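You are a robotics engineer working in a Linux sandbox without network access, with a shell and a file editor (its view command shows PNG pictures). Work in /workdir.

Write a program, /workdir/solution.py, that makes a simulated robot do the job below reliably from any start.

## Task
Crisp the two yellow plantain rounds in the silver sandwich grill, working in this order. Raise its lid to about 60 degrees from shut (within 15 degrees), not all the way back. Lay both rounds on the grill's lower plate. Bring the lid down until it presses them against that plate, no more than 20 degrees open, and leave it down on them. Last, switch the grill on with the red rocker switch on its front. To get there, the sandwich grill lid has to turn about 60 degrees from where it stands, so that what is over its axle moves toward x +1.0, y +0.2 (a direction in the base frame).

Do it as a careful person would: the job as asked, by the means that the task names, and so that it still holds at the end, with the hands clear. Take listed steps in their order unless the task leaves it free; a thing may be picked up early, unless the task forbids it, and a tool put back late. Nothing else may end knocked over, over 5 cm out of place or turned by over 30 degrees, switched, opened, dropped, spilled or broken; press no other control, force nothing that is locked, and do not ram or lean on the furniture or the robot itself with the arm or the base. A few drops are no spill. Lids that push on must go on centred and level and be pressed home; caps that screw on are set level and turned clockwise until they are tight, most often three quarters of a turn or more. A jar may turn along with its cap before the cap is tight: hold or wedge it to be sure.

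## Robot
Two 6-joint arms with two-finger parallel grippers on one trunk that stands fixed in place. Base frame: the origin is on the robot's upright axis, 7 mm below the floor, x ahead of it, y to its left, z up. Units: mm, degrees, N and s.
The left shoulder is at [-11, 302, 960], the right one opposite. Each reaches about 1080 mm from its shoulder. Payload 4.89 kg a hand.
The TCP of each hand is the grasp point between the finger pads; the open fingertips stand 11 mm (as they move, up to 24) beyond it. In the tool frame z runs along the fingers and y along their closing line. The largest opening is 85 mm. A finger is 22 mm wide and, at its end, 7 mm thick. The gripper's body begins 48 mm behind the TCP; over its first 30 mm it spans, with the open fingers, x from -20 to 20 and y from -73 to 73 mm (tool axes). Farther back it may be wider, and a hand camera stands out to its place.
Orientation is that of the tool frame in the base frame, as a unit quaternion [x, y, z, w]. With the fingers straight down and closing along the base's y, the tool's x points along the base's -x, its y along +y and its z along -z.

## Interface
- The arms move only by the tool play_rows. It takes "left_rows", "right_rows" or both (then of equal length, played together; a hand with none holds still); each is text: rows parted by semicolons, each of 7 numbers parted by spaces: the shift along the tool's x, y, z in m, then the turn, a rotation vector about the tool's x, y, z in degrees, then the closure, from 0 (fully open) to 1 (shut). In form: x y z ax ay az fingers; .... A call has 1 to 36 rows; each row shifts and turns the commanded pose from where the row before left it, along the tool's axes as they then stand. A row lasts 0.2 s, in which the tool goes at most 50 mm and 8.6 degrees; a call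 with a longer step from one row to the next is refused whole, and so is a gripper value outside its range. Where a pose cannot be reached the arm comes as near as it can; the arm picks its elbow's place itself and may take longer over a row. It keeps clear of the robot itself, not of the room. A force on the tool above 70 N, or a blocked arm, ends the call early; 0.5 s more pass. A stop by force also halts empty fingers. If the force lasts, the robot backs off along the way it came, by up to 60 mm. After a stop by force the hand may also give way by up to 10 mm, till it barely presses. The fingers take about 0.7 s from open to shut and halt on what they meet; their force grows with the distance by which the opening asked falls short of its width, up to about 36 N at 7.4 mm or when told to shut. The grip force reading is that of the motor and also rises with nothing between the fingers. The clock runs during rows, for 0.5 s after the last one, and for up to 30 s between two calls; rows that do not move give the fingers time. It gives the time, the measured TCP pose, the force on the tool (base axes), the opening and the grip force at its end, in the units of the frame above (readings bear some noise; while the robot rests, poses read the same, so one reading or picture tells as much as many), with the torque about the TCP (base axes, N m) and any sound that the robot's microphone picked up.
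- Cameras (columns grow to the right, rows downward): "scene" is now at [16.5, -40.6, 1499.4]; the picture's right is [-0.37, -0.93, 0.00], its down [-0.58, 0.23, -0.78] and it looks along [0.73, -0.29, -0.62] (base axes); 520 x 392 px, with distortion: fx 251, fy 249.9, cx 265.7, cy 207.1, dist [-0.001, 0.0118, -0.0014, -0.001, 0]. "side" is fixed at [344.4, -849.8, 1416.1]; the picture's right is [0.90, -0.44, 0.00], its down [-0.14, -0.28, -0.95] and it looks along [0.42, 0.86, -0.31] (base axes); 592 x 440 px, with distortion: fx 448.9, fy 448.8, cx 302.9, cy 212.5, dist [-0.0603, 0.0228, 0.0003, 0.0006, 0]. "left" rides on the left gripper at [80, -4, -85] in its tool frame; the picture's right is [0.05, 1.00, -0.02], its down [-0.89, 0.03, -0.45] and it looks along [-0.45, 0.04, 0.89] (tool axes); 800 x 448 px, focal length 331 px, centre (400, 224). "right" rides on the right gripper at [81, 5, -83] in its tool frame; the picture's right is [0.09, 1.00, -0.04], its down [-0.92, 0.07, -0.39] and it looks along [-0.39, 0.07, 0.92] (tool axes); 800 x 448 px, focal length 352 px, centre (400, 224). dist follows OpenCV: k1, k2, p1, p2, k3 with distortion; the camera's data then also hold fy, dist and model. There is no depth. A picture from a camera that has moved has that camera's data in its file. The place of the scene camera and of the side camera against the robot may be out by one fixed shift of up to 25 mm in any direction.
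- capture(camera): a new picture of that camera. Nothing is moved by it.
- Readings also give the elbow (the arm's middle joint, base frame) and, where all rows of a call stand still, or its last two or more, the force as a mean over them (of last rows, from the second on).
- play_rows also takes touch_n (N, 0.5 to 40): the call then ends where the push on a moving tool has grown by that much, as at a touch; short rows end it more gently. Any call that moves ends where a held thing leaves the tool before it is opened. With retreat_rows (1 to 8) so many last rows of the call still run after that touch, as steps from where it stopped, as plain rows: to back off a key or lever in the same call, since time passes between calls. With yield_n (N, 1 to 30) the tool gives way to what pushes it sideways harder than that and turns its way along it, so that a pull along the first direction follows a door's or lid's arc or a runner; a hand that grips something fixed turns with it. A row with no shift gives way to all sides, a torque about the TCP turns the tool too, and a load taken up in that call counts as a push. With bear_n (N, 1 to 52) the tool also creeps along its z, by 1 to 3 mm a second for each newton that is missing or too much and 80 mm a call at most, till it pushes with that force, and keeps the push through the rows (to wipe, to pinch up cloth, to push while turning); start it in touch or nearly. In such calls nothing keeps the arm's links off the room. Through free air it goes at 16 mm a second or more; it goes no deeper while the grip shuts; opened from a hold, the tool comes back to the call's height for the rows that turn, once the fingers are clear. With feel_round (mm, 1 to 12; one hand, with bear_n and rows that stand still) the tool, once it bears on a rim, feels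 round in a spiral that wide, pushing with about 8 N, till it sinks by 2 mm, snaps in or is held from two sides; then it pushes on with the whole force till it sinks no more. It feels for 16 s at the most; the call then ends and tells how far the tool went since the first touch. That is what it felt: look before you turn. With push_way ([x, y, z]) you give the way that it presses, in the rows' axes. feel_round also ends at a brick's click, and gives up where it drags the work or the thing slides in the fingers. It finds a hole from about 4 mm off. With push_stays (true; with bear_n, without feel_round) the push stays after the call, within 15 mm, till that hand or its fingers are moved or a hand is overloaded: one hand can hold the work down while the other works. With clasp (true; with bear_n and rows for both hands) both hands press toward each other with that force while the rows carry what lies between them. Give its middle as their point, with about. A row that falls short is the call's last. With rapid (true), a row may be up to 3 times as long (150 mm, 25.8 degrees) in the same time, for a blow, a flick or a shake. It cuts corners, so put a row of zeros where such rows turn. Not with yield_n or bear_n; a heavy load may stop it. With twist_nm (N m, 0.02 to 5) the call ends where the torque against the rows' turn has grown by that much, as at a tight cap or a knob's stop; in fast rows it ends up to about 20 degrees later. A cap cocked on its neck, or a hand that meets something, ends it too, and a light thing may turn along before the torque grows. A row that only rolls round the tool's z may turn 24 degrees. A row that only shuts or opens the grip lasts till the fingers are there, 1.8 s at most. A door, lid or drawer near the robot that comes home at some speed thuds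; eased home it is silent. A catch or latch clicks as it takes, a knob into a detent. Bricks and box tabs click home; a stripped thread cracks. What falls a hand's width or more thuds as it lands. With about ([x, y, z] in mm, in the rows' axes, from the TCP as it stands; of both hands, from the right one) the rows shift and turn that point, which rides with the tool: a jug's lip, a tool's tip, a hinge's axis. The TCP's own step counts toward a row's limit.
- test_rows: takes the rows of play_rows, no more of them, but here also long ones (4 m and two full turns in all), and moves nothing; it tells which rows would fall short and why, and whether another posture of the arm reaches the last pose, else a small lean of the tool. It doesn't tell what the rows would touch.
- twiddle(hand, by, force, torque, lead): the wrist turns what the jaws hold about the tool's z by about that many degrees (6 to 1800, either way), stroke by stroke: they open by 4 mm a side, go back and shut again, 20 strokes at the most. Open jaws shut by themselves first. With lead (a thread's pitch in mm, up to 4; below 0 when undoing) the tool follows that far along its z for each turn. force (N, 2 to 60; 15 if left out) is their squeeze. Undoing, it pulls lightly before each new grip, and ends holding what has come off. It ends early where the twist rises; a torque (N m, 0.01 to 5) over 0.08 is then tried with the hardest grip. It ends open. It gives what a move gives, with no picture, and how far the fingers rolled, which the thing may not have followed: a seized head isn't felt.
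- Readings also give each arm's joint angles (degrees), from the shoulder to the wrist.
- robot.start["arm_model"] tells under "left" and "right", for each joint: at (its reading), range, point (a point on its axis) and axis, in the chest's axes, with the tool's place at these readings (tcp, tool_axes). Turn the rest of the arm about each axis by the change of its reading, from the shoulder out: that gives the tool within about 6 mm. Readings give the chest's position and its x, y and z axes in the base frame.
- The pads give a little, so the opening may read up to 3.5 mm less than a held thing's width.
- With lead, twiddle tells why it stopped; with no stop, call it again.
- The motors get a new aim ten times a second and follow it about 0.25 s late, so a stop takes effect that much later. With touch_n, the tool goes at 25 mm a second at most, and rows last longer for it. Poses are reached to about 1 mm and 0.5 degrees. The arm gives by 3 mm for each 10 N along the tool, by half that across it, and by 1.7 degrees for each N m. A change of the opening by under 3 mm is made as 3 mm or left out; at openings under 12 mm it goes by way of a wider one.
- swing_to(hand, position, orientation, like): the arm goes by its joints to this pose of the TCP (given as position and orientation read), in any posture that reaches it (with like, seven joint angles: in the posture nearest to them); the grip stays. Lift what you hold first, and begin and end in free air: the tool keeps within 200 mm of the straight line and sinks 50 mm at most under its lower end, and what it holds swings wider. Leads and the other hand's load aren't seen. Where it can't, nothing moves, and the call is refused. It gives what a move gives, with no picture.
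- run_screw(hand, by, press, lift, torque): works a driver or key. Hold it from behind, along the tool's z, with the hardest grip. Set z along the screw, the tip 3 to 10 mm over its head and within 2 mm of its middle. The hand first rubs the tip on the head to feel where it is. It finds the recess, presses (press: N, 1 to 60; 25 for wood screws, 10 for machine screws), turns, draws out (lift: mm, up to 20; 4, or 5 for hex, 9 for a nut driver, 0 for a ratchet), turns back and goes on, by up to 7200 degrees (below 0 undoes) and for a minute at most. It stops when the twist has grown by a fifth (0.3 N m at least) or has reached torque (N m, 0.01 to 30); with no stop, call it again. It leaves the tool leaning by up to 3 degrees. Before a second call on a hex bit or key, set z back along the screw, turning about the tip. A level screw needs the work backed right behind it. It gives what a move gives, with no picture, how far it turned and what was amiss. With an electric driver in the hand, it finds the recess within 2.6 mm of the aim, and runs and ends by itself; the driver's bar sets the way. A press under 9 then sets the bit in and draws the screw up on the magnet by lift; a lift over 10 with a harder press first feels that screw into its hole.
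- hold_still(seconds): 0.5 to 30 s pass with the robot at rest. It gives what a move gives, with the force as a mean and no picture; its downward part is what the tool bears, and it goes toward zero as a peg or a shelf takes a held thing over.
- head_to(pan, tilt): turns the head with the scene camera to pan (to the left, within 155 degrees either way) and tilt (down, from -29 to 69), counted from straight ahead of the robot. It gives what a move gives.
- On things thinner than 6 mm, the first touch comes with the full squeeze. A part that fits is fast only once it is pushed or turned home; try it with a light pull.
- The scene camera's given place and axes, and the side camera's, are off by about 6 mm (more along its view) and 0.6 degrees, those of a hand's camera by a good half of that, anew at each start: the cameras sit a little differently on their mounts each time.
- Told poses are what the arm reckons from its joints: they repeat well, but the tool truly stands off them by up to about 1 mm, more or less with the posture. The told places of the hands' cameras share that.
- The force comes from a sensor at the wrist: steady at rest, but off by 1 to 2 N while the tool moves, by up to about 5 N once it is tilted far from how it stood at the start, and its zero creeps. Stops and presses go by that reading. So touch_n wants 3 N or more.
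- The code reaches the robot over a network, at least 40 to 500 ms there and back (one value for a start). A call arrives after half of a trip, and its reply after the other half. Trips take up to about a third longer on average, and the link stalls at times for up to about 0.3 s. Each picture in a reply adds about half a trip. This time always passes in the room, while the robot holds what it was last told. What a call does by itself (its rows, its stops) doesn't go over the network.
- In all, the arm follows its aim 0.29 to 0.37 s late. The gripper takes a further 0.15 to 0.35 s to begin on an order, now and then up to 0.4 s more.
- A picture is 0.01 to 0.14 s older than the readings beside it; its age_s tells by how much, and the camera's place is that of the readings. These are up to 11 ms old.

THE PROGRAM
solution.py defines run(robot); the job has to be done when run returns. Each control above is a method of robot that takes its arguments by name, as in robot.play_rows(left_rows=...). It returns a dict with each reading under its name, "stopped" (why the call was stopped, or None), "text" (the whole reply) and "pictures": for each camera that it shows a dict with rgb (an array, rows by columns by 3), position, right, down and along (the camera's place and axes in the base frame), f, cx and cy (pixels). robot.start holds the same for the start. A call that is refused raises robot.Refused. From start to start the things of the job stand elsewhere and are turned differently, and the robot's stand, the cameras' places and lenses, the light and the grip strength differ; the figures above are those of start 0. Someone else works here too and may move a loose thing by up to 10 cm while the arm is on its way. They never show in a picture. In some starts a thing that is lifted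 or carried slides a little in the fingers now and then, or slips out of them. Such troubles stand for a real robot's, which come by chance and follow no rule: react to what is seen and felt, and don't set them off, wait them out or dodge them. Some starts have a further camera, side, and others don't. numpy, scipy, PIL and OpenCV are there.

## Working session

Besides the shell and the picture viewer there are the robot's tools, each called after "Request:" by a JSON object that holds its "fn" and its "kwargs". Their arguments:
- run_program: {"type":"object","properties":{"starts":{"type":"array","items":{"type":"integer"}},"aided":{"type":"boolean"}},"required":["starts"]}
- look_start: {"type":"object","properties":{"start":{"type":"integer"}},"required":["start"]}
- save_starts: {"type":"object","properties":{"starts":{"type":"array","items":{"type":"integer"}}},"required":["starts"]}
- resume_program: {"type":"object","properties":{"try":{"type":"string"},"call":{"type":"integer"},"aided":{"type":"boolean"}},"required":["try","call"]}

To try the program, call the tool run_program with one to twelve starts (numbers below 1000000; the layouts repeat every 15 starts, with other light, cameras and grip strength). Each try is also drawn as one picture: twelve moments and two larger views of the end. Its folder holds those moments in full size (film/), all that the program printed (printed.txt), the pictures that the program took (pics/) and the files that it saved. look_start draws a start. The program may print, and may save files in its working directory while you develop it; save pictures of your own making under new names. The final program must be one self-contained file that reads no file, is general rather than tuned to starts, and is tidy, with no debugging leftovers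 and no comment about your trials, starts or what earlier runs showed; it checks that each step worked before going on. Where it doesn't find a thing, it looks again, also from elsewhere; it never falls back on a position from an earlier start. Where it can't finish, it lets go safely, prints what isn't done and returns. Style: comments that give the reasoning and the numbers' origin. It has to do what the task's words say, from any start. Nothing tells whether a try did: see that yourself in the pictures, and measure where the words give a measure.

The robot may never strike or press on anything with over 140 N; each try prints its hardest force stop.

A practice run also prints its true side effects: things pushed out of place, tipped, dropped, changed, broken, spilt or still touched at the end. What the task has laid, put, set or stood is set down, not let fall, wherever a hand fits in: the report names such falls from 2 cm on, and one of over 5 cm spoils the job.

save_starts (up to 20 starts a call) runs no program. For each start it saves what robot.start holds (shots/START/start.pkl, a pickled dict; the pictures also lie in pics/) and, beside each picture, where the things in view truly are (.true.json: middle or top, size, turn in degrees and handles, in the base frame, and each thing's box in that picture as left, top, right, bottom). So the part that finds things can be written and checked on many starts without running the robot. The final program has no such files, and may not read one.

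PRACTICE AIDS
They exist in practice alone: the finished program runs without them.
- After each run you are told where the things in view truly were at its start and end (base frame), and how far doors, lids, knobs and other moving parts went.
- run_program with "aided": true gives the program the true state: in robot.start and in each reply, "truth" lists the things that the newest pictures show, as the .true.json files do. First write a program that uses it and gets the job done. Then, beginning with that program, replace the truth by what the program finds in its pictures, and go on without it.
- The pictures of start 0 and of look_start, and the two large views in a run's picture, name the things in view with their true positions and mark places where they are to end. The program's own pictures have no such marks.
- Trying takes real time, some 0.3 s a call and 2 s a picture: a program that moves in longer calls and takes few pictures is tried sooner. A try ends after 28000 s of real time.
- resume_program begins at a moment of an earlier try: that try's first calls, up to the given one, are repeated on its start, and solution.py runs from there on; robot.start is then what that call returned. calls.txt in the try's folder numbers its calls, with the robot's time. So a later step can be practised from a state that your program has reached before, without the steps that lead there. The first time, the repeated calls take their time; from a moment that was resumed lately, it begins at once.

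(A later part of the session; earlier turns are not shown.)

Request:
{"fn": "run_program", "kwargs": {"starts": [0,1,6,9,11,14], "aided": true}}

```text
start 0: the program ran to its end; ended at 134 s after 81 calls; force stops 0; side effects: round broken; picture: runs/005_start0/film.png
truly, at the start (base frame, mm): sandwich grill lid middle [853.0, -76.0, 1009.0], turned to -0.0 degrees (shut 0.0, open 100.0); fried plantain round middle [703.0, -337.0, 930.0], turned -4.0 degrees; fried plantain round middle [648.0, 21.0, 930.0], turned -90.0 degrees; sandwich grill switch middle [771.0, -177.0, 948.0], turned to -7.0 degrees (shut -7.0, open 7.0)
truly, at the end (base frame, mm): sandwich grill lid middle [855.0, -76.0, 1019.0], turned to 4.9 degrees (shut 0.0, open 100.0); fried plantain round middle [818.0, -46.0, 990.0], turned 34.0 degrees; fried plantain round middle [831.0, -121.0, 990.0], turned -81.0 degrees; sandwich grill switch middle [771.0, -177.0, 947.0], turned to 7.0 degrees (shut -7.0, open 7.0); sandwich grill middle [852.0, -76.0, 960.0], turned -80.0 degrees; coffee maker switch middle [854.0, -324.0, 970.0], turned to -7.0 degrees (shut -7.0, open 7.0); front right burner grate middle [511.0, 275.0, 931.0], turned -86.0 degrees; front right burner cap middle [511.0, 274.0, 929.0], turned -86.0 degrees; sandwich grill cord middle [994.0, -55.0, 949.0]; coffee maker middle [917.0, -396.0, 1040.0], turned -2.0 degrees; back right burner grate middle [739.0, 300.0, 931.0], turned -86.0 degrees; back right burner cap middle [739.0, 299.0, 929.0], turned -86.0 degrees; coffee maker lid middle [917.0, -393.0, 1169.0], turned to -0.0 degrees (shut 0.0, open 100.0); sandwich grill plug middle [1062.0, -39.0, 1066.0], turned -84.0 degrees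; coffee maker cord middle [1041.0, -265.0, 978.0]; coffee maker plug middle [1085.0, -263.0, 1147.0], turned -84.0 degrees
truly, parts that move: sandwich grill lid turns from 0 (shut) to 100 (open) degrees: -0 at the start, -0 to 59.8 on the way, 4.9 at the end; sandwich grill switch turns from -7 (shut) to 7 (open) degrees: -7 at the start, -7 to 7 on the way, 7 at the end; front right burner knob turns from 0 (shut) to 190 (open) degrees: 0 at the start, 0 to 0 on the way, 0 at the end; back right burner knob turns from 0 (shut) to 190 (open) degrees: 0 at the start, 0 to 0 on the way, 0 at the end; coffee maker switch turns from -7 (shut) to 7 (open) degrees: -7 at the start, -7 to -7 on the way, -7 at the end; coffee maker lid turns from 0 (shut) to 100 (open) degrees: -0 at the start, -0 to -0 on the way, -0 at the end; microwave door turns from 0 (shut) to 100 (open) degrees: 0 at the start, 0 to 0 on the way, 0 at the end
.1, 94.1, 5.8] stop None []
   snap front2 [('ll lid', 5.0, [-113.0, -0.0, 27.0], None), (' round', None, [-144.0, 36.0, -2.0], 0), (' round', None, [-144.0, -41.0, -2.0], 0), ('switch', -7.0, [-213.0, -85.0, -44.0], None)]
low t 118.6 err [ 0.3 -0.1  0.3] [ 0.09 -0.24  0.14] f [0.1 0.4 0.2] tq [-0.05, 0.15, 0.0] gap 85.2 0.1 J [17.7, 18.8, 0.0, 111.1, 179.8, 95.7, 4.9] stop None []
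   snap low2 [('ll lid', 5.0, [-113.0, -0.0, 27.0], None), (' round', None, [-144.0, 36.0, -2.0], 0), (' round', None, [-144.0, -41.0, -2.0], 0), ('switch', -7.0, [-213.0, -85.0, -44.0], None)]
sw t 122.5 err [ 0.7 -0.6  0.3] [-0.18  0.2   0.11] f [0.2 0.6 0.6] tq [-0.08, 0.2, -0.04] gap 0.0 29.0 J [7.9, 27.9, 0.0, 113.3, 191.0, 88.4, -91.5] stop None []
-218.0 t 124.3 err [ 0.3 -0.1  0.1] [-0.18  0.2   0.11] f [-0.1  0.6 -0.6] tq [-0.07, 0.04, -0.03] gap 0.0 28.5 J [8.0, 29.4, 0.0, 110.5, 189.7, 88.5, -91.4] stop None []
-217.0 t 125.2 err [ 0.4 -0.8  0. ] [-0.18  0.2   0.11] f [ 0.   0.5 -0.8] tq [-0.05, 0.03, -0.01] gap 0.0 28.4 J [8.0, 29.5, 0.0, 110.4, 189.7, 88.4, -91.4] stop None []
-216.0 t 126.1 err [ 0.1 -0.5  0.2] [-0.18  0.2   0.11] f [-1.3 -0.2 -0.2] tq [-0.09, 0.11, -0.05] gap 0.0 28.7 J [8.0, 29.6, 0.0, 110.2, 189.5, 88.5, -91.4] stop None []
-215.0 t 127.1 err [-0.5 -0.6  0.2] [-0.19  0.27 -0.07] f [-3.4 -1.3 -0.3] tq [-0.09, 0.12, -0.05] gap 0.0 28.9 J [8.0, 29.6, 0.0, 110.1, 189.4, 88.5, -91.4] stop None []
-214.0 t 128.0 err [-0.1 -0.8 -0.1] [-0.11  0.28  0.15] f [-4.2 -0.5 -0.8] tq [-0.08, 0.05, -0.1] gap 0.0 28.1 J [8.0, 29.8, 0.0, 109.9, 189.3, 88.5, -91.4] stop None []
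    ['heard: click']
back t 128.9 err [ 0.8 -0.4 -0.3] [-0.13  0.02  0.04] f [ 0.4  0.8 -0.2] tq [-0.09, 0.12, -0.05] gap 0.0 28.3 J [7.9, 27.9, 0.0, 113.4, 191.2, 88.4, -91.5] stop None []
low t 132.7 err [ 0.3 -0.3  0.1] [0.17 0.13 0.19] f [ 0.7  0.1 -0.7] tq [0.01, 0.09, 0.03] gap 85.2 0.1 J [17.6, 18.7, 0.0, 111.0, 179.4, 95.5, 4.8] stop None []
   snap low3 [('ll lid', 4.9, [-113.0, -0.0, 27.0], None), (' round', None, [-144.0, 36.0, -2.0], 0), (' round', None, [-144.0, -41.0, -2.0], 0), ('switch', 7.0, [-213.0, -85.0, -45.0], None)]
front t 134.0 err [ 0.7 -1.1 -0.1] [0.2  0.08 0.39] f [ 0.3  0.5 -0.6] tq [-0.07, 0.05, 0.0] gap 85.2 0.0 J [17.0, 12.7, 0.0, 99.9, 147.4, 93.6, 5.6] stop None []
   snap front3 [('ll lid', 4.9, [-113.0, -0.0, 27.0], None), (' round', None, [-144.0, 36.0, -2.0], 0), (' round', None, [-144.0, -41.0, -2.0], 0), ('switch', 7.0, [-213.0, -85.0, -45.0], None)]

start 1: the program ran to its end; ended at 126 s after 83 calls; force stops 0; side effects: round broken; picture: runs/005_start1/film.png
truly, at the start (base frame, mm): sandwich grill lid middle [873.0, -200.0, 995.0], turned to -0.0 degrees (shut 0.0, open 100.0); fried plantain round middle [524.0, -381.0, 916.0], turned -39.0 degrees; fried plantain round middle [637.0, -306.0, 916.0], turned 127.0 degrees; sandwich grill switch middle [782.0, -293.0, 933.0], turned to -7.0 degrees (shut -7.0, open 7.0)
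truly, at the end (base frame, mm): sandwich grill lid middle [877.0, -199.0, 1004.0], turned to 4.6 degrees (shut 0.0, open 100.0); fried plantain round middle [843.0, -166.0, 976.0], turned -5.0 degrees; fried plantain round middle [663.0, -265.0, 916.0], turned 167.0 degrees; sandwich grill switch middle [785.0, -293.0, 933.0], turned to 7.0 degrees (shut -7.0, open 7.0); sandwich grill middle [873.0, -199.0, 946.0], turned -84.0 degrees; coffee maker switch middle [853.0, -447.0, 955.0], turned to -7.0 degrees (shut -7.0, open 7.0); front right burner grate middle [552.0, 181.0, 917.0], turned -90.0 degrees; sandwich grill cord middle [1016.0, -190.0, 935.0]; front right burner cap middle [552.0, 181.0, 915.0], turned -90.0 degrees; coffee maker middle [909.0, -524.0, 1026.0], turned -7.0 degrees; back right burner grate middle [795.0, 169.0, 917.0], turned -100.0 degrees; back right burner cap middle [795.0, 169.0, 915.0], turned -100.0 degrees; coffee maker lid middle [910.0, -521.0, 1155.0], turned to -0.0 degrees (shut 0.0, open 100.0); sandwich grill plug middle [1084.0, -181.0, 1051.0], turned -89.0 degrees; coffee maker cord middle [1044.0, -404.0, 963.0]; coffee maker plug middle [1088.0, -406.0, 1133.0], turned -89.0 degrees
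truly, parts that move: sandwich grill lid turns from 0 (shut) to 100 (open) degrees: -0 at the start, -0 to 59.9 on the way, 4.6 at the end; sandwich grill switch turns from -7 (shut) to 7 (open) degrees: -7 at the start, -7 to 7 on the way, 7 at the end; back right burner knob turns from 0 (shut) to 190 (open) degrees: 0 at the start, 0 to 0 on the way, 0 at the end; front right burner knob turns from 0 (shut) to 190 (open) degrees: 0 at the start, 0 to 0 on the way, 0 at the end; coffee maker switch turns from -7 (shut) to 7 (open) degrees: -7 at the start, -7 to -7 on the way, -7 at the end; coffee maker lid turns from 0 (shut) to 100 (open) degrees: -0 at the start, -0 to -0 on the way, -0 at the end
0.0 38.9 J [-3.1, 27.8, 0.0, 117.3, 194.9, 83.7, -95.1] stop None []
-218.0 t 112.3 err [ 0.4  0.1 -0.6] [ 0.21 -0.07  0.08] f [-0.1 -0.3 -0.1] tq [0.0, 0.0, 0.14] gap 0.0 39.0 J [-2.9, 29.3, 0.0, 114.4, 193.6, 83.9, -94.9] stop None []
-217.0 t 113.2 err [ 0.1 -0.  -0.7] [ 0.21 -0.07  0.08] f [-0.5  0.3  0.4] tq [0.01, 0.11, 0.14] gap 0.0 38.5 J [-2.9, 29.4, 0.0, 114.3, 193.5, 83.9, -94.9] stop None []
-216.0 t 114.1 err [-0.6 -0.1 -0.7] [ 0.17  0.03 -0.03] f [-2.6 -2.2 -0.1] tq [0.01, 0.12, 0.1] gap 0.0 38.4 J [-2.8, 29.4, 0.0, 114.2, 193.3, 84.0, -94.8] stop None []
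-215.0 t 115.0 err [-1.2 -0.2 -0.7] [0.24 0.11 0.01] f [-5.5 -1.9  0. ] tq [-0.01, 0.15, 0.09] gap 0.0 38.2 J [-2.8, 29.4, 0.0, 114.1, 193.1, 84.1, -94.8] stop None []
-214.0 t 115.9 err [-1.4 -0.3 -0.7] [0.2  0.29 0.08] f [-8.1 -1.8  0.5] tq [-0.02, 0.2, 0.1] gap 0.0 38.0 J [-2.8, 29.5, 0.0, 113.9, 192.9, 84.1, -94.8] stop None []
-213.0 t 116.9 err [-1.9 -0.4 -0.3] [ 0.08  0.25 -0.06] f [-7.7 -2.2  0.4] tq [0.0, 0.15, 0.14] gap 0.0 38.5 J [-2.8, 29.5, 0.0, 113.8, 192.9, 84.1, -94.8] stop None []
-212.0 t 117.8 err [-2.1 -0.6 -0.1] [ 0.08  0.25 -0.06] f [-7.9 -2.4  0.3] tq [-0.01, 0.13, 0.15] gap 0.0 38.2 J [-2.8, 29.5, 0.0, 113.7, 192.8, 84.1, -94.9] stop None []
-211.0 t 118.7 err [-2.3 -0.7 -0.1] [ 0.12  0.14 -0.14] f [-9.3 -4.6  1.6] tq [0.04, 0.16, 0.12] gap 0.0 38.2 J [-2.7, 29.6, 0.0, 113.5, 192.8, 84.2, -94.8] stop None []
-210.0 t 119.6 err [-2.2 -0.7 -1.1] [ 0.09  0.1  -0.06] f [-9.1 -4.7 -0.9] tq [0.03, 0.04, 0.18] gap 0.0 38.0 J [-2.8, 29.8, 0.0, 113.4, 192.8, 84.2, -94.8] stop None []
    ['heard: click']
back t 120.5 err [ 0.7  0.3 -0.9] [ 0.22 -0.22  0.08] f [ 0.5 -1.1  0.1] tq [0.1, 0.09, 0.24] gap 0.0 39.1 J [-3.1, 27.9, 0.0, 117.3, 195.1, 83.8, -95.0] stop None []
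low t 124.2 err [ 0.9  0.7 -0.7] [ 0.24 -0.09  0.07] f [ 0.8 -1.3 -0.3] tq [0.12, 0.04, 0.27] gap 84.8 0.1 J [6.9, 17.2, 0.0, 116.3, 183.6, 91.4, 1.4] stop None []
   snap low3 [('ll lid', 4.6, [-111.0, 0.0, 26.0], None), (' round', None, [-142.0, 36.0, -2.0], 1), (' round', None, [-330.0, -47.0, -62.0], 180), ('switch', 7.0, [-211.0, -85.0, -45.0], None)]
front t 125.5 err [ 0.5 -0.5 -0.5] [ 0.12 -0.05  0.12] f [ 0.4 -0.6 -0.4] tq [0.07, 0.05, 0.11] gap 84.8 0.1 J [6.6, 10.1, 0.0, 105.6, 150.8, 90.9, 1.5] stop None []
   snap front3 [('ll lid', 4.6, [-111.0, 0.0, 26.0], None), (' round', None, [-142.0, 36.0, -2.0], 1), (' round', None, [-330.0, -47.0, -62.0], 180), ('switch', 7.0, [-211.0, -85.0, -45.0], None)]

start 6: the program ran to its end; ended at 125 s after 79 calls; force stops 0; side effects: none; picture: runs/005_start6/film.png
truly, at the start (base frame, mm): sandwich grill lid middle [882.0, -72.0, 1001.0], turned to -0.0 degrees (shut 0.0, open 100.0); fried plantain round middle [618.0, -372.0, 923.0], turned -1.0 degrees; fried plantain round middle [556.0, -230.0, 923.0], turned 93.0 degrees; sandwich grill switch middle [798.0, -171.0, 940.0], turned to -7.0 degrees (shut -7.0, open 7.0)
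truly, at the end (base frame, mm): sandwich grill lid middle [884.0, -71.0, 1011.0], turned to 4.9 degrees (shut 0.0, open 100.0); fried plantain round middle [849.0, -42.0, 983.0], turned 37.0 degrees; fried plantain round middle [860.0, -116.0, 983.0], turned 116.0 degrees; sandwich grill switch middle [798.0, -171.0, 940.0], turned to 7.0 degrees (shut -7.0, open 7.0); sandwich grill middle [881.0, -72.0, 952.0], turned -81.0 degrees; coffee maker switch middle [879.0, -320.0, 962.0], turned to -7.0 degrees (shut -7.0, open 7.0); front right burner grate middle [543.0, 280.0, 923.0], turned -85.0 degrees; front right burner cap middle [543.0, 280.0, 922.0], turned -85.0 degrees; sandwich grill cord middle [1023.0, -53.0, 942.0]; coffee maker middle [941.0, -392.0, 1033.0], turned -3.0 degrees; back right burner grate middle [772.0, 300.0, 923.0], turned -85.0 degrees; back right burner cap middle [772.0, 300.0, 922.0], turned -85.0 degrees; coffee maker lid middle [941.0, -390.0, 1162.0], turned to -0.0 degrees (shut 0.0, open 100.0); sandwich grill plug middle [1091.0, -38.0, 1058.0], turned -85.0 degrees; coffee maker cord middle [1067.0, -264.0, 970.0]; coffee maker plug middle [1111.0, -262.0, 1140.0], turned -85.0 degrees
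truly, parts that move: sandwich grill lid turns from 0 (shut) to 100 (open) degrees: -0 at the start, -0 to 59.8 on the way, 4.9 at the end; sandwich grill switch turns from -7 (shut) to 7 (open) degrees: -7 at the start, -7 to 7 on the way, 7 at the end; front right burner knob turns from 0 (shut) to 190 (open) degrees: 0 at the start, 0 to 0 on the way, 0 at the end; back right burner knob turns from 0 (shut) to 190 (open) degrees: 0 at the start, 0 to 0 on the way, 0 at the end; coffee maker switch turns from -7 (shut) to 7 (open) degrees: -7 at the start, -7 to -7 on the way, -7 at the end; coffee maker lid turns from 0 (shut) to 100 (open) degrees: -0 at the start, -0 to -0 on the way, -0 at the end; microwave door turns from 0 (shut) to 100 (open) degrees: 0 at the start, 0 to 0 on the way, 0 at the end
], 0), ('switch', -7.0, [-214.0, -85.0, -45.0], None)]
low t 108.5 err [ 0.3 -0.1  0.7] [ 0.2  -0.08  0.3 ] f [ 0.2 -2.1 -0.8] tq [0.23, -0.07, 0.29] gap 85.2 0.0 J [18.0, 22.8, 0.0, 106.3, 178.8, 96.7, 5.9] stop None []
   snap low2 [('ll lid', 4.9, [-113.0, 0.0, 26.0], None), (' round', None, [-143.0, 34.0, -2.0], 0), (' round', None, [-144.0, -41.0, -2.0], 0), ('switch', -7.0, [-214.0, -85.0, -45.0], None)]
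sw t 112.3 err [ 0.9  0.5 -0.1] [-0.1  -0.3   0.11] f [-0.3 -3.2 -1.1] tq [0.34, -0.15, 0.41] gap 0.0 37.6 J [8.8, 31.6, 0.0, 108.6, 190.5, 90.0, -90.1] stop None []
-218.0 t 114.1 err [ 0.4  0.4 -0.5] [-0.1  -0.3   0.11] f [-1.1 -2.8 -1.7] tq [0.3, -0.26, 0.33] gap 0.0 37.6 J [8.8, 33.2, 0.0, 105.7, 189.2, 90.0, -90.1] stop None []
-217.0 t 115.0 err [ 0.2  0.  -0.3] [-0.1  -0.3   0.11] f [-1.  -2.9 -1.2] tq [0.3, -0.22, 0.34] gap 0.0 37.5 J [8.7, 33.3, 0.0, 105.6, 189.1, 89.9, -90.1] stop None []
-216.0 t 116.0 err [ 0.   0.1 -0.3] [-0.07 -0.26  0.03] f [-3.1 -4.5 -1.2] tq [0.28, -0.23, 0.32] gap 0.0 36.9 J [8.8, 33.3, 0.0, 105.4, 189.0, 90.0, -90.1] stop None []
-215.0 t 116.9 err [-0.8 -0.1 -0.3] [-0.07 -0.26  0.03] f [-4.3 -5.1 -1.7] tq [0.28, -0.25, 0.29] gap 0.0 37.8 J [8.8, 33.3, 0.0, 105.3, 188.8, 90.1, -90.1] stop None []
-214.0 t 117.9 err [-1.5 -0.1 -0.3] [-0.08 -0.12  0.04] f [-6.7 -4.9 -1.9] tq [0.25, -0.19, 0.31] gap 0.0 37.0 J [8.8, 33.3, 0.0, 105.2, 188.7, 90.0, -90.1] stop None []
-213.0 t 118.8 err [-1.   0.  -1.1] [-0.11 -0.09  0.11] f [-7.2 -4.8 -2.7] tq [0.31, -0.19, 0.39] gap 0.0 37.6 J [8.8, 33.5, 0.0, 105.0, 188.6, 90.0, -90.2] stop None []
    ['heard: click']
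back t 119.8 err [0.9 0.5 0. ] [-0.02 -0.37  0.14] f [-0.7 -2.6 -0.7] tq [0.3, -0.13, 0.32] gap 0.0 37.6 J [8.8, 31.7, 0.0, 108.6, 190.7, 89.9, -90.1] stop None []
low t 123.5 err [-0.2  0.3 -0.9] [ 0.22 -0.44  0.04] f [ 0.5 -2.7 -2.2] tq [0.34, -0.2, 0.36] gap 85.2 0.0 J [18.1, 23.1, 0.0, 106.5, 179.8, 97.0, 6.0] stop None []
   snap low3 [('ll lid', 4.9, [-113.0, 0.0, 26.0], None), (' round', None, [-143.0, 34.0, -2.0], 0), (' round', None, [-144.0, -41.0, -2.0], 0), ('switch', 7.0, [-214.0, -85.0, -45.0], None)]
front t 124.8 err [-0.4 -0.5 -0.8] [-0.02 -0.27  0.11] f [ 0.2 -1.7 -1.7] tq [0.24, -0.1, 0.17] gap 85.2 0.1 J [17.5, 17.0, 0.0, 95.8, 147.7, 95.0, 7.0] stop None []
   snap front3 [('ll lid', 4.9, [-113.0, 0.0, 26.0], None), (' round', None, [-143.0, 34.0, -2.0], 0), (' round', None, [-144.0, -41.0, -2.0], 0), ('switch', 7.0, [-214.0, -85.0, -45.0], None)]

start 9: the program ran to its end; ended at 135 s after 84 calls; force stops 0; side effects: round broken; picture: runs/005_start9/film.png
truly, at the start (base frame, mm): sandwich grill lid middle [835.0, -139.0, 999.0], turned to -0.0 degrees (shut 0.0, open 100.0); fried plantain round middle [507.0, -275.0, 920.0], turned 115.0 degrees; fried plantain round middle [576.0, -265.0, 920.0], turned -81.0 degrees; sandwich grill switch middle [741.0, -229.0, 938.0], turned to -7.0 degrees (shut -7.0, open 7.0)
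truly, at the end (base frame, mm): sandwich grill lid middle [835.0, -139.0, 999.0], turned to -0.0 degrees (shut 0.0, open 100.0); fried plantain round middle [485.0, -199.0, 920.0], turned 115.0 degrees; fried plantain round middle [576.0, -265.0, 920.0], turned -81.0 degrees; sandwich grill switch middle [741.0, -229.0, 937.0], turned to 7.0 degrees (shut -7.0, open 7.0); sandwich grill middle [834.0, -139.0, 950.0], turned -87.0 degrees; coffee maker switch middle [807.0, -386.0, 960.0], turned to -7.0 degrees (shut -7.0, open 7.0); sandwich grill cord middle [978.0, -135.0, 939.0]; front right burner grate middle [530.0, 252.0, 921.0], turned -93.0 degrees; front right burner cap middle [530.0, 252.0, 919.0], turned -93.0 degrees; coffee maker middle [860.0, -464.0, 1030.0], turned -9.0 degrees; back right burner grate middle [769.0, 246.0, 921.0], turned -93.0 degrees; back right burner cap middle [769.0, 246.0, 919.0], turned -93.0 degrees; coffee maker lid middle [860.0, -462.0, 1159.0], turned to -0.0 degrees (shut 0.0, open 100.0); sandwich grill plug middle [1047.0, -128.0, 1056.0], turned -91.0 degrees; coffee maker cord middle [999.0, -350.0, 968.0]; coffee maker plug middle [1043.0, -353.0, 1137.0], turned -91.0 degrees
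truly, parts that move: sandwich grill lid turns from 0 (shut) to 100 (open) degrees: -0 at the start, -0 to 59.9 on the way, -0 at the end; sandwich grill switch turns from -7 (shut) to 7 (open) degrees: -7 at the start, -7 to 7 on the way, 7 at the end; hood light switch turns from -7 (shut) to 7 (open) degrees: -7 at the start, -7 to -7 on the way, -7 at the end; front right burner knob turns from 0 (shut) to 190 (open) degrees: 0 at the start, 0 to 0 on the way, 0 at the end; back right burner knob turns from 0 (shut) to 190 (open) degrees: 0 at the start, 0 to 0 on the way, 0 at the end; coffee maker switch turns from -7 (shut) to 7 (open) degrees: -7 at the start, -7 to -7 on the way, -7 at the end; coffee maker lid turns from 0 (shut) to 100 (open) degrees: -0 at the start, -0 to -0 on the way, -0 at the end
 snap front2 [('ll lid', -0.0, [-115.0, -0.0, 17.0], None), (' round', None, [-468.0, -42.0, -62.0], 0), (' round', None, [-380.0, -113.0, -62.0], 0), ('switch', -7.0, [-214.0, -85.0, -44.0], None)]
low t 119.2 err [0.3 0.1 0.4] [-0.02  0.2   0.11] f [-0.4  0.8  0.1] tq [-0.1, -0.02, -0.05] gap 84.7 0.1 J [16.4, 16.2, 0.0, 116.3, 181.4, 100.1, 8.7] stop None []
   snap low2 [('ll lid', -0.0, [-115.0, -0.0, 17.0], None), (' round', None, [-468.0, -42.0, -62.0], 0), (' round', None, [-380.0, -113.0, -62.0], 0), ('switch', -7.0, [-214.0, -85.0, -44.0], None)]
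sw t 123.1 err [-0.1  0.9 -0.5] [ 0.14  0.14 -0.16] f [ 0.3  1.  -0.1] tq [-0.11, 0.02, -0.08] gap 0.0 32.6 J [5.8, 25.5, 0.0, 120.3, 195.7, 92.2, -88.0] stop None []
-218.0 t 124.8 err [ 0.2  0.5 -0.6] [ 0.14  0.14 -0.16] f [-0.3  1.2 -0.6] tq [-0.14, -0.1, -0.1] gap 0.0 33.0 J [5.7, 27.0, 0.0, 117.6, 194.5, 92.1, -88.1] stop None []
-217.0 t 126.0 err [ 0.2  0.3 -0.8] [ 0.14  0.14 -0.16] f [-0.2  1.6 -0.6] tq [-0.17, -0.08, -0.15] gap 0.0 33.3 J [5.6, 27.1, 0.0, 117.5, 194.4, 92.1, -88.1] stop None []
-216.0 t 127.0 err [-0.   0.5 -0.5] [ 0.14  0.14 -0.16] f [-1.6  0.3 -0.8] tq [-0.14, -0.09, -0.13] gap 0.0 33.2 J [5.7, 27.2, 0.0, 117.3, 194.3, 92.2, -88.1] stop None []
-215.0 t 127.9 err [-0.8  0.5 -0.5] [ 0.11  0.17 -0.09] f [-2.8  2.  -1.1] tq [-0.16, -0.06, -0.12] gap 0.0 33.2 J [5.6, 27.2, 0.0, 117.3, 194.2, 92.1, -88.1] stop None []
-214.0 t 128.9 err [-0.2  0.4 -0.5] [ 0.11  0.17 -0.09] f [-3.4  0.9 -0.8] tq [-0.16, -0.06, -0.11] gap 0.0 33.0 J [5.6, 27.3, 0.0, 117.0, 194.1, 92.1, -88.1] stop None []
    ['heard: click']
back t 129.8 err [ 0.1  0.4 -0.5] [ 0.11 -0.05 -0.09] f [ 0.7  1.6 -0.7] tq [-0.14, 0.0, -0.14] gap 0.0 32.9 J [5.7, 25.6, 0.0, 120.3, 195.8, 92.2, -88.0] stop None []
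low t 133.6 err [0.8 0.2 0.1] [0.28 0.31 0.  ] f [-0.7  0.9 -0.6] tq [-0.1, -0.13, -0.07] gap 85.1 0.0 J [16.3, 16.3, 0.0, 116.2, 181.5, 99.9, 9.0] stop None []
   snap low3 [('ll lid', -0.0, [-115.0, -0.0, 17.0], None), (' round', None, [-468.0, -42.0, -62.0], 0), (' round', None, [-380.0, -113.0, -62.0], 0), ('switch', 7.0, [-214.0, -85.0, -45.0], None)]
front t 134.9 err [0.1 0.4 0.1] [0.12 0.2  0.13] f [-0.1  0.7 -0.9] tq [-0.09, -0.07, -0.05] gap 85.1 0.1 J [15.5, 9.3, 0.0, 105.6, 149.0, 97.0, 10.3] stop None []
   snap front3 [('ll lid', -0.0, [-115.0, -0.0, 17.0], None), (' round', None, [-468.0, -42.0, -62.0], 0), (' round', None, [-380.0, -113.0, -62.0], 0), ('switch', 7.0, [-214.0, -85.0, -45.0], None)]

start 11: the program ran to its end; ended at 190 s after 91 calls; force stops 0; side effects: none; picture: runs/005_start11/film.png
truly, at the start (base frame, mm): sandwich grill lid middle [805.0, -262.0, 998.0], turned to -0.0 degrees (shut 0.0, open 100.0); fried plantain round middle [468.0, -524.0, 919.0], turned 177.0 degrees; fried plantain round middle [592.0, -519.0, 919.0], turned 65.0 degrees; sandwich grill switch middle [702.0, -342.0, 936.0], turned to -7.0 degrees (shut -7.0, open 7.0)
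truly, at the end (base frame, mm): sandwich grill lid middle [810.0, -261.0, 998.0], turned to -0.0 degrees (shut 0.0, open 100.0); fried plantain round middle [612.0, -369.0, 919.0], turned -150.0 degrees; fried plantain round middle [592.0, -519.0, 919.0], turned 65.0 degrees; sandwich grill switch middle [710.0, -345.0, 936.0], turned to -7.0 degrees (shut -7.0, open 7.0); sandwich grill middle [808.0, -261.0, 949.0], turned -91.0 degrees; coffee maker switch middle [753.0, -504.0, 958.0], turned to -7.0 degrees (shut -7.0, open 7.0); sandwich grill cord middle [949.0, -270.0, 938.0]; front right burner grate middle [541.0, 152.0, 920.0], turned -97.0 degrees; front right burner cap middle [541.0, 152.0, 918.0], turned -97.0 degrees; coffee maker middle [799.0, -588.0, 1029.0], turned -15.0 degrees; sandwich grill plug middle [1017.0, -271.0, 1054.0], turned -97.0 degrees; coffee maker lid middle [799.0, -585.0, 1158.0], turned to -0.0 degrees (shut 0.0, open 100.0); back right burner grate middle [774.0, 123.0, 920.0], turned -96.0 degrees; back right burner cap middle [774.0, 123.0, 918.0], turned -96.0 degrees; coffee maker cord middle [948.0, -487.0, 966.0]; coffee maker plug middle [991.0, -494.0, 1136.0], turned -97.0 degrees
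truly, parts that move: sandwich grill lid turns from 0 (shut) to 100 (open) degrees: -0 at the start, -0 to 59.9 on the way, -0 at the end; sandwich grill switch turns from -7 (shut) to 7 (open) degrees: -7 at the start, -7 to -6.6 on the way, -7 at the end; back right burner knob turns from 0 (shut) to 190 (open) degrees: 0 at the start, 0 to 0 on the way, 0 at the end; front right burner knob turns from 0 (shut) to 190 (open) degrees: 0 at the start, 0 to 0 on the way, 0 at the end; oven dial turns from 0 (shut) to 280 (open) degrees: 0 at the start, 0 to 0 on the way, 0 at the end; coffee maker switch turns from -7 (shut) to 7 (open) degrees: -7 at the start, -7 to -7 on the way, -7 at the end; coffee maker lid turns from 0 (shut) to 100 (open) degrees: -0 at the start, -0 to -0 on the way, -0 at the end; microwave door turns from 0 (shut) to 100 (open) degrees: 0 at the start, 0 to 0 on the way, 0 at the end
J [-5.8, 20.8, 0.0, 127.4, 197.8, 87.6, -92.1] stop None []
-215.0 t 172.4 err [0.3 2.2 5.2] [-0.03  0.31  0.06] f [-9.5 -0.8  0.2] tq [0.13, -0.19, 0.1] gap 0.0 31.8 J [-5.9, 20.8, 0.0, 127.3, 197.7, 87.6, -92.2] stop None []
-214.0 t 173.7 err [-0.2  2.1  5.3] [-0.17  0.32 -0.01] f [-10.8  -3.6   0.3] tq [0.14, -0.19, 0.08] gap 0.0 31.4 J [-5.8, 20.9, 0.0, 127.1, 197.6, 87.7, -92.1] stop None []
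-213.0 t 174.9 err [-0.   1.9  5.6] [-0.07  0.21 -0.05] f [-11.1  -2.9   1.5] tq [0.1, -0.23, 0.05] gap 0.0 31.5 J [-5.8, 21.0, 0.0, 127.0, 197.6, 87.7, -92.1] stop None []
-212.0 t 176.2 err [-0.8  2.   5.6] [-0.17  0.32 -0.01] f [-12.6  -3.1   2. ] tq [0.12, -0.2, 0.05] gap 0.0 31.3 J [-5.8, 21.0, 0.0, 126.9, 197.6, 87.7, -92.1] stop None []
-211.0 t 177.4 err [0.3 1.7 6.3] [-0.07  0.21 -0.05] f [-10.9  -2.6   2.7] tq [0.14, -0.23, 0.11] gap 0.0 31.2 J [-5.8, 21.1, 0.0, 126.7, 197.6, 87.7, -92.1] stop None []
-210.0 t 178.7 err [-0.3  1.9  6.3] [-0.07  0.21 -0.05] f [-11.2  -3.3   1.8] tq [0.11, -0.21, 0.08] gap 0.0 31.6 J [-5.8, 21.2, 0.0, 126.5, 197.4, 87.7, -92.1] stop None []
-209.0 t 179.9 err [-1.1  1.9  6.3] [-0.07  0.06 -0.05] f [-13.   -3.4   3.6] tq [0.14, -0.23, 0.1] gap 0.0 31.8 J [-5.8, 21.2, 0.0, 126.5, 197.5, 87.7, -92.1] stop None []
-208.0 t 181.2 err [-0.6  1.7  6.5] [-0.07  0.06 -0.05] f [-12.1  -3.1   3.7] tq [0.12, -0.19, 0.08] gap 0.0 31.2 J [-5.8, 21.3, 0.0, 126.3, 197.5, 87.7, -92.1] stop None []
-207.0 t 182.4 err [-0.1  1.4  6.5] [-0.22  0.06 -0.12] f [-12.7  -4.8   4.4] tq [0.15, -0.21, 0.1] gap 0.0 31.1 J [-5.8, 21.5, 0.0, 126.0, 197.4, 87.8, -92.1] stop None []
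back t 183.7 err [3.1 2.6 4.7] [-0.04 -0.05  0.06] f [-1.1 -1.8 -0.5] tq [0.18, -0.2, 0.13] gap 0.0 31.0 J [-6.0, 19.5, 0.0, 130.1, 199.5, 87.5, -92.2] stop None []
low t 187.7 err [3.3 2.8 4.8] [-0.12  0.2  -0.04] f [-1.6 -2.1 -0.1] tq [0.2, -0.22, 0.17] gap 84.7 0.0 J [6.4, 8.3, 0.0, 126.1, 183.9, 97.1, 5.8] stop None []
   snap low3 [('ll lid', -0.0, [-110.0, 1.0, 17.0], None), (' round', None, [-303.0, -116.0, -62.0], 0), (' round', None, [-316.0, -267.0, -62.0], 0), ('switch', -7.0, [-206.0, -88.0, -45.0], None)]
front t 189.7 err [3.4 2.1 4. ] [-0.04  0.09  0.13] f [-0.7 -1.3 -0.3] tq [0.16, -0.11, 0.06] gap 84.7 0.0 J [5.5, 0.5, 0.0, 114.9, 150.1, 94.7, 6.6] stop None []
   snap front3 [('ll lid', -0.0, [-110.0, 1.0, 17.0], None), (' round', None, [-303.0, -116.0, -62.0], 0), (' round', None, [-316.0, -267.0, -62.0], 0), ('switch', -7.0, [-206.0, -88.0, -45.0], None)]

start 14: the program ran to its end; ended at 147 s after 81 calls; force stops 0; side effects: none; picture: runs/005_start14/film.png
truly, at the start (base frame, mm): sandwich grill lid middle [883.0, -144.0, 994.0], turned to -0.0 degrees (shut 0.0, open 100.0); fried plantain round middle [748.0, -554.0, 916.0], turned 117.0 degrees; fried plantain round middle [718.0, -401.0, 916.0], turned -8.0 degrees; sandwich grill switch middle [799.0, -243.0, 933.0], turned to -7.0 degrees (shut -7.0, open 7.0); hood light switch middle [716.0, 133.0, 1610.0], turned to -7.0 degrees (shut -7.0, open 7.0)
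truly, at the end (base frame, mm): sandwich grill lid middle [885.0, -143.0, 1004.0], turned to 4.8 degrees (shut 0.0, open 100.0); fried plantain round middle [848.0, -113.0, 976.0], turned 173.0 degrees; fried plantain round middle [860.0, -189.0, 976.0], turned 35.0 degrees; sandwich grill switch middle [799.0, -243.0, 933.0], turned to 7.0 degrees (shut -7.0, open 7.0); sandwich grill middle [882.0, -144.0, 945.0], turned -81.0 degrees; coffee maker switch middle [881.0, -392.0, 955.0], turned to -7.0 degrees (shut -7.0, open 7.0); sandwich grill cord middle [1024.0, -125.0, 935.0]; front right burner grate middle [532.0, 214.0, 916.0], turned -97.0 degrees; front right burner cap middle [532.0, 214.0, 915.0], turned -97.0 degrees; back right burner grate middle [779.0, 217.0, 916.0], turned -85.0 degrees; coffee maker middle [942.0, -464.0, 1025.0], turned -3.0 degrees; back right burner cap middle [779.0, 217.0, 915.0], turned -85.0 degrees; coffee maker lid middle [942.0, -462.0, 1155.0], turned to -0.0 degrees (shut 0.0, open 100.0); sandwich grill plug middle [1092.0, -110.0, 1051.0], turned -85.0 degrees; coffee maker cord middle [1068.0, -335.0, 963.0]; coffee maker plug middle [1112.0, -334.0, 1133.0], turned -85.0 degrees
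truly, parts that move: sandwich grill lid turns from 0 (shut) to 100 (open) degrees: -0 at the start, -0 to 59.7 on the way, 4.8 at the end; sandwich grill switch turns from -7 (shut) to 7 (open) degrees: -7 at the start, -7 to 7 on the way, 7 at the end; hood light switch turns from -7 (shut) to 7 (open) degrees: -7 at the start, -7 to -7 on the way, -7 at the end; back right burner knob turns from 0 (shut) to 190 (open) degrees: 0 at the start, 0 to 0 on the way, 0 at the end; front right burner knob turns from 0 (shut) to 190 (open) degrees: 0 at the start, 0 to 0 on the way, 0 at the end; coffee maker switch turns from -7 (shut) to 7 (open) degrees: -7 at the start, -7 to -7 on the way, -7 at the end; coffee maker lid turns from 0 (shut) to 100 (open) degrees: -0 at the start, -0 to -0 on the way, -0 at the end; microwave door turns from 0 (shut) to 100 (open) degrees: 0 at the start, 0 to 0 on the way, 0 at the end
0, -2.0], 0), ('switch', -7.0, [-213.0, -85.0, -45.0], None)]
sw t 129.5 err [ 0.9 -0.2 -0.4] [-0.07 -0.12  0.16] f [-0.8 -0.6  0.2] tq [0.03, 0.03, 0.02] gap 0.0 36.1 J [0.7, 30.1, 0.0, 112.9, 192.8, 83.5, -95.5] stop None []
-218.0 t 131.5 err [ 0.8 -0.4  0. ] [-0.1  -0.23  0.06] f [-1.5 -0.3 -0.2] tq [0.01, -0.07, -0.03] gap 0.0 36.6 J [0.9, 31.6, 0.0, 109.9, 191.4, 83.7, -95.3] stop None []
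-217.0 t 132.6 err [ 1.  -0.5 -0.2] [-0.1  -0.23  0.06] f [-1.3 -0.5  0.2] tq [0.02, -0.03, 0.0] gap 0.0 36.1 J [0.9, 31.7, 0.0, 109.8, 191.4, 83.7, -95.3] stop None []
-216.0 t 133.8 err [ 0.4 -0.5  0. ] [-0.07 -0.12  0.16] f [-3.3 -2.4  0.5] tq [0.04, -0.01, 0.0] gap 0.0 35.7 J [1.0, 31.8, 0.0, 109.6, 191.2, 83.8, -95.3] stop None []
-215.0 t 134.9 err [-0.4 -0.5  0. ] [-0.07 -0.12  0.16] f [-4.8 -3.   0.3] tq [0.01, 0.0, -0.03] gap 0.0 36.1 J [1.0, 31.8, 0.0, 109.6, 191.1, 83.9, -95.3] stop None []
-214.0 t 136.0 err [-1.1 -0.7  0. ] [-0.11 -0.01  0.05] f [-7.5 -2.6  0.7] tq [0.0, 0.03, -0.02] gap 0.0 35.7 J [1.0, 31.8, 0.0, 109.5, 191.0, 83.8, -95.3] stop None []
-213.0 t 137.2 err [-1.8 -0.8  0.1] [-0.11 -0.01  0.05] f [-7.8 -2.7  0.6] tq [-0.01, 0.05, -0.01] gap 0.0 36.1 J [1.0, 31.8, 0.0, 109.4, 190.9, 83.8, -95.3] stop None []
-212.0 t 138.3 err [-2.3 -0.8  0. ] [-0.05  0.07  0.09] f [-10.6  -4.3   0.7] tq [-0.02, 0.07, -0.05] gap 0.0 35.7 J [1.0, 31.8, 0.0, 109.3, 190.7, 83.9, -95.3] stop None []
-211.0 t 139.5 err [-2.4 -1.1 -0.9] [-0.16  0.16  0.12] f [-12.3  -4.5  -0.9] tq [0.02, 0.04, 0.03] gap 0.0 35.8 J [1.0, 32.0, 0.0, 109.2, 190.7, 83.9, -95.3] stop None []
    ['heard: click']
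back t 140.6 err [ 1.4  0.1 -0.5] [-0.13 -0.2   0.12] f [-0.7 -0.4  0.4] tq [0.01, 0.08, -0.01] gap 0.0 35.7 J [0.7, 30.2, 0.0, 112.8, 193.0, 83.6, -95.5] stop None []
low t 144.6 err [ 0.5 -1.  -0.5] [ 0.14  0.07 -0.1 ] f [-1.  -0.8  0. ] tq [0.08, -0.02, 0.04] gap 85.1 0.1 J [10.0, 19.7, 0.0, 112.5, 182.2, 90.7, 0.7] stop None []
   snap low3 [('ll lid', 4.8, [-112.0, 1.0, 26.0], None), (' round', None, [-144.0, 36.0, -2.0], 0), (' round', None, [-144.0, -41.0, -2.0], 0), ('switch', 7.0, [-213.0, -85.0, -45.0], None)]
front t 146.3 err [ 0.5 -0.3 -0.4] [ 0.18 -0.   -0.07] f [-0.5 -0.3 -0.3] tq [0.03, -0.03, -0.01] gap 85.1 0.1 J [9.9, 13.2, 0.0, 101.8, 150.1, 90.4, 0.8] stop None []
   snap front3 [('ll lid', 4.8, [-112.0, 1.0, 26.0], None), (' round', None, [-144.0, 36.0, -2.0], 0), (' round', None, [-144.0, -41.0, -2.0], 0), ('switch', 7.0, [-213.0, -85.0, -45.0], None)]
```

```bash
cd /workdir; for s in 0 1 9 11 6 14; do echo "== $s"; sed -E 's/ tq \[[^]]*\]//; s/ J \[[^]]*\]//; s/ stop None \[\]//; s/ t [0-9.]+ / /; s/\] \[[^]]*\] f/] f/' runs/005_start$s/printed.txt | grep -E "^(shut|down|lift|carry|set)|snap (raised|slack|over|above)|heard|reach|leant|robot" | sed -E "s/^(shut[0-9.]*|lift).* gap/\1/; s/, \('switch.*//; s/'ll lid', ([0-9.]*), [^)]*/\1/; s/' round', None, //g; s/\.0//g; s/(snap (raised|slack) [^)]*).*/\1/" | cut -c1-170 | awk '/^(shut|lift)/{printf "%s | ",$0;next}{print}' ; done
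```

```text
== 0
   snap raised [(59.8
   snap slack [(58.4
   snap over [(58.3), ([-308, -231, -62], 0), ([-300, 131, -62], 0)
down err [-0.6 -0.4  0.7] f [-0.5  0.2  0.2] gap 70 0.1
shut38 38.4 0.1 | shut36.1 36.4 0 | shut34.2 34.8 2.1 | shut33.1 34 3.9 | lift 34 3.4 | carry err [ 0.5 -0.1  0.9] f [ 0.1  0.8 -0.3] gap 34 3.2
   snap above [(58.3), ([-144, 36, 11], 0), ([-300, 131, -62], 0)
set err [ 0.2 -0.3  6.1] f [0.2 0.6 0.8] gap 34 4.1 stop stopped in row 15 (right hand): the force on the tool changed by as much as was asked; the commanded pose now lie
   snap over [(58.3), ([-144, 35, -2], 0), ([-300, 131, -62], 0)
down err [0.  0.2 0.2] f [0.2 1.1 0.6] gap 70.8 0
shut38 37.6 0 | shut36.1 36 0.1 | shut34.2 35.2 2.5 | shut33.2 34.4 0 stop stopped in row 2 (right hand): the held thing left the tool; the commanded pose is now the measured one [] | shut31.3 31.6 0.5 | shut29.6 30.4 2.3 | shut28.5 30 2.8 | lift 30 3.3 | carry err [-0.2  0.4  0.9] f [0.1 1.1 0.1] gap 30 3.4
   snap above [(58.2), ([-144, 35, -2], 0), ([-144, -41, 11], 0)
set err [-0.2  0.2  6.2] f [0.5 1.4 0.7] gap 30 3.6 stop stopped in row 15 (right hand): the force on the tool changed by as much as was asked; the commanded pose now lie
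    ['heard: click']
== 1
   snap raised [(59.9
   snap slack [(58.8
   snap over [(58.7), ([-478, -151, -62], 0), ([-360, -86, -62], 0)
down err [-0.1  0.   0.3] f [ 0.  -0.6  0.5] gap 70.4 0.1
shut38 38 0 | shut36.1 36 0 | shut34.2 34.4 1.8 | shut32.9 34 3.8 | lift 34 3.3 | carry err [ 0.4 -0.3  0.6] f [-0.1 -0.3  0.4] gap 33.6 3.4
   snap above [(58.6), ([-144, 36, 6], 1), ([-360, -86, -62], 0)
set err [ 0.8 -0.5 10.9] f [0.2 0.4 0.9] gap 33.6 3.7 stop stopped in row 11 (right hand): the force on the tool changed by as much as was asked; the commanded pose now l
   snap over [(58.5), ([-144, 36, -2], 0), ([-360, -86, -62], 0)
down err [ 0.2 -0.7  0.6] f [ 0.1 -0.4  0.3] gap 70.4 0.2
shut38 38.4 0.1 | shut36.1 36.4 0.1 | shut34.2 34.8 1.6 | shut32.9 34 3.4 | shut32.3 33.6 4.3 stop stopped in row 2 (right hand): the held thing left the tool; the commanded pose is now the measured one [] | lift 40 1.6 stop stopped in row 1 (right hand): the held thing left the tool; the commanded pose is now the measured one [] | carry err [ 0.4 -0.2  0.4] f [ 0.1 -0.1  0.5] gap 32.4 0
   snap above [(58.4), ([-144, 36, -2], 0), ([-330, -47, -62], 180)
set err [ 0.5 -0.4  3.2] f [-0.4  0.2  1. ] gap 32.4 0.1 stop stopped in row 18 (right hand): the force on the tool changed by as much as was asked; the commanded pose no
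    ['heard: click']
== 9
   snap raised [(59.9
   snap slack [(58.6
   snap over [(58.6), ([-450, -119, -62], 0), ([-380, -113, -62], 0)
down err [ 0.  -0.1  0.2] f [ 0.9  1.2 -0.1] gap 69.9 0.1
shut38 38.1 0 | shut36.1 35.9 0.1 | shut34.2 34.4 0.9 | shut32.6 33.7 3 | shut31.8 32.6 0 stop stopped in row 2 (right hand): the held thing left the tool; the commanded pose is now the measured one [] | shut29.9 30.7 0.8 | shut28.3 31.1 0.1 stop stopped in row 2 (right hand): the held thing left the tool; the commanded pose is now the measured one [] | lift 28.5 0 | carry err [0.5 0.2 0.9] f [0.4 0.1 0.3] gap 28.5 0
   snap above [(58.5), ([-450, -119, -62], 0), ([-380, -113, -62], 0)
set err [ 0.1 -0.2  4.8] f [0.4 0.2 0.6] gap 28.5 0 stop stopped in row 17 (right hand): the force on the tool changed by as much as was asked; the commanded pose now lie
   snap over [(58.4), ([-450, -119, -62], 0), ([-380, -113, -62], 0)
down err [0.  0.4 0. ] f [0.4 0.8 0.4] gap 70.3 0
shut38 37.7 0.1 | shut36.1 35.9 0 | shut34.2 33.7 0 | shut32.3 32.9 0 | shut30.3 29.6 0 | shut28.4 28.9 0 | shut26.5 25.9 0.1 | lift 25.9 0.1 | carry err [ 0.8 -0.3  0.1] f [0.4 0.4 0.1] gap 25.9 0.1
   snap above [(58.4), ([-468, -42, -62], 0), ([-380, -113, -62], 0)
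set err [0.8 0.  4.6] f [0.5 1.1 1.1] gap 25.9 0.1 stop stopped in row 17 (right hand): the force on the tool changed by as much as was asked; the commanded pose now lies
    ['heard: thud']
    ['heard: click']
== 11
   snap raised [(59.9
   snap slack [(58.4
   snap over [(58.4), ([-440, -278, -62], 0), ([-316, -267, -62], 0)
down err [-0.1 -0.4  0.8] f [-0.8 -1.3 -0.8] gap 70.3 0
shut38 38.4 0 | shut36.1 36.5 0.2 | shut34.2 34.6 0.1 | shut32.3 32.7 0 | shut30.4 30 0.1 | shut28.5 28.9 0.1 | shut26.7 27.4 0.1 | lift 27.4 0.1 | carry err [ 0.7 -0.3  1.4] f [-1.2 -0.4  0.6] gap 27.4 0
   snap above [(58.4), ([-403, -331, -62], 0), ([-316, -267, -62], 0)
set err [ 0.9 -0.2  3.5] f [-1.2  0.1  1.2] gap 27.4 0.1 stop stopped in row 18 (right hand): the force on the tool changed by as much as was asked; the commanded pose no
   snap over [(58.4), ([-403, -331, -62], 0), ([-316, -267, -62], 0)
down err [ 0.5 -0.5  0.2] f [-0.9 -0.8 -0.5] gap 69.9 0
shut38 38 0 | shut36.1 36.1 0.1 | shut34.2 35.3 2 | shut33 34.6 3.9 | lift 34.6 4.4 | carry err [-106.9  -38.8   18. ] f [-1.2 -0.1  0.6] gap 32.7 0.1 stop stopped in row 17 (right hand): the held thing left the tool; the commanded pose is now the measured
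    ['heard: thud']
   snap above [(58.3), ([-303, -116, -62], 0), ([-316, -267, -62], 0)
set err [2.7 2.7 4.7] f [-1.1 -0.4  0.6] gap 32.7 0
    ['heard: thud']
== 6
   snap raised [(59.8
   snap slack [(58.6
   snap over [(58.5), ([-422, -257, -62], 0), ([-462, -107, -62], 0)
down err [-0.3  0.2 -0.5] f [ 0.1 -1.2 -0.4] gap 70.4 0
shut38 38.1 0.1 | shut36.1 36 0 | shut34.2 34.7 2.4 | shut33.2 34.4 4.6 | lift 34.4 4.3 | carry err [ 1.4 -0.6  1.2] f [-0.3 -1.7 -1.4] gap 34.4 4.3
   snap above [(58.5), ([-143, 34, 11], 0), ([-462, -107, -62], 0)
set err [ 1.4 -0.4  6. ] f [ 0.  -2.2  0.1] gap 34.4 5 stop stopped in row 16 (right hand): the force on the tool changed by as much as was asked; the commanded pose now 
   snap over [(58.5), ([-143, 34, -2], 0), ([-462, -107, -62], 0)
down err [ 1.1 -1.4  0.5] f [-0.2 -1.1 -0.1] gap 70.1 0.1
shut38 38.1 0.1 | shut36.1 36 0 | shut34.2 34.7 2.1 | shut33.1 34.4 4.6 | lift 34.4 4.8 | carry err [0.7 0.8 1.1] f [-0.2 -1.1 -1. ] gap 34.4 4.8
   snap above [(58.4), ([-143, 34, -2], 0), ([-145, -40, 11], 0)
set err [0.7 0.5 5.8] f [ 1.  -1.4  0.1] gap 34.4 4.8 stop stopped in row 16 (right hand): the force on the tool changed by as much as was asked; the commanded pose now l
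    ['heard: click']
== 14
   snap raised [(59.7
   snap slack [(58.4
   snap over [(58.4), ([-312, -384, -62], 0), ([-318, -228, -62], 0)
down err [0.4 0.1 0.5] f [-0.6  0.3 -0.1] gap 70.3 0.2
shut38 38.1 0 | shut36.1 35.6 0.1 | shut34.2 35.3 0.4 | shut32.4 33.6 5.4 | lift 33.6 5.3 | carry err [0.2 0.9 1.2] f [-0.8 -0.2 -0.3] gap 33.6 5.7
   snap above [(58.4), ([-144, 36, 10], 0), ([-318, -228, -62], 0)
set err [0.1 0.9 6.4] f [-0.7 -0.4  0.3] gap 33.6 5.4 stop stopped in row 16 (right hand): the force on the tool changed by as much as was asked; the commanded pose now l
   snap over [(58.3), ([-144, 36, -2], 0), ([-318, -228, -62], 0)
down err [ 0.2 -0.9  0.7] f [-1.1 -0.3  0.1] gap 70 0
shut38 38.1 0 | shut36.1 36.1 0.3 | shut34.3 35.3 2.5 | shut33.3 34.4 4.4 | lift 34.4 4.4 | carry err [ 0.3 -0.6  0.8] f [-0.5 -0.8 -0.3] gap 34.4 4.8
   snap above [(58.3), ([-144, 36, -2], 0), ([-145, -41, 10], 0)
set err [ 0.3 -0.4  6.6] f [-0.4 -0.4  0. ] gap 34.4 4.5 stop stopped in row 15 (right hand): the force on the tool changed by as much as was asked; the commanded pose no
    ['heard: click']
```

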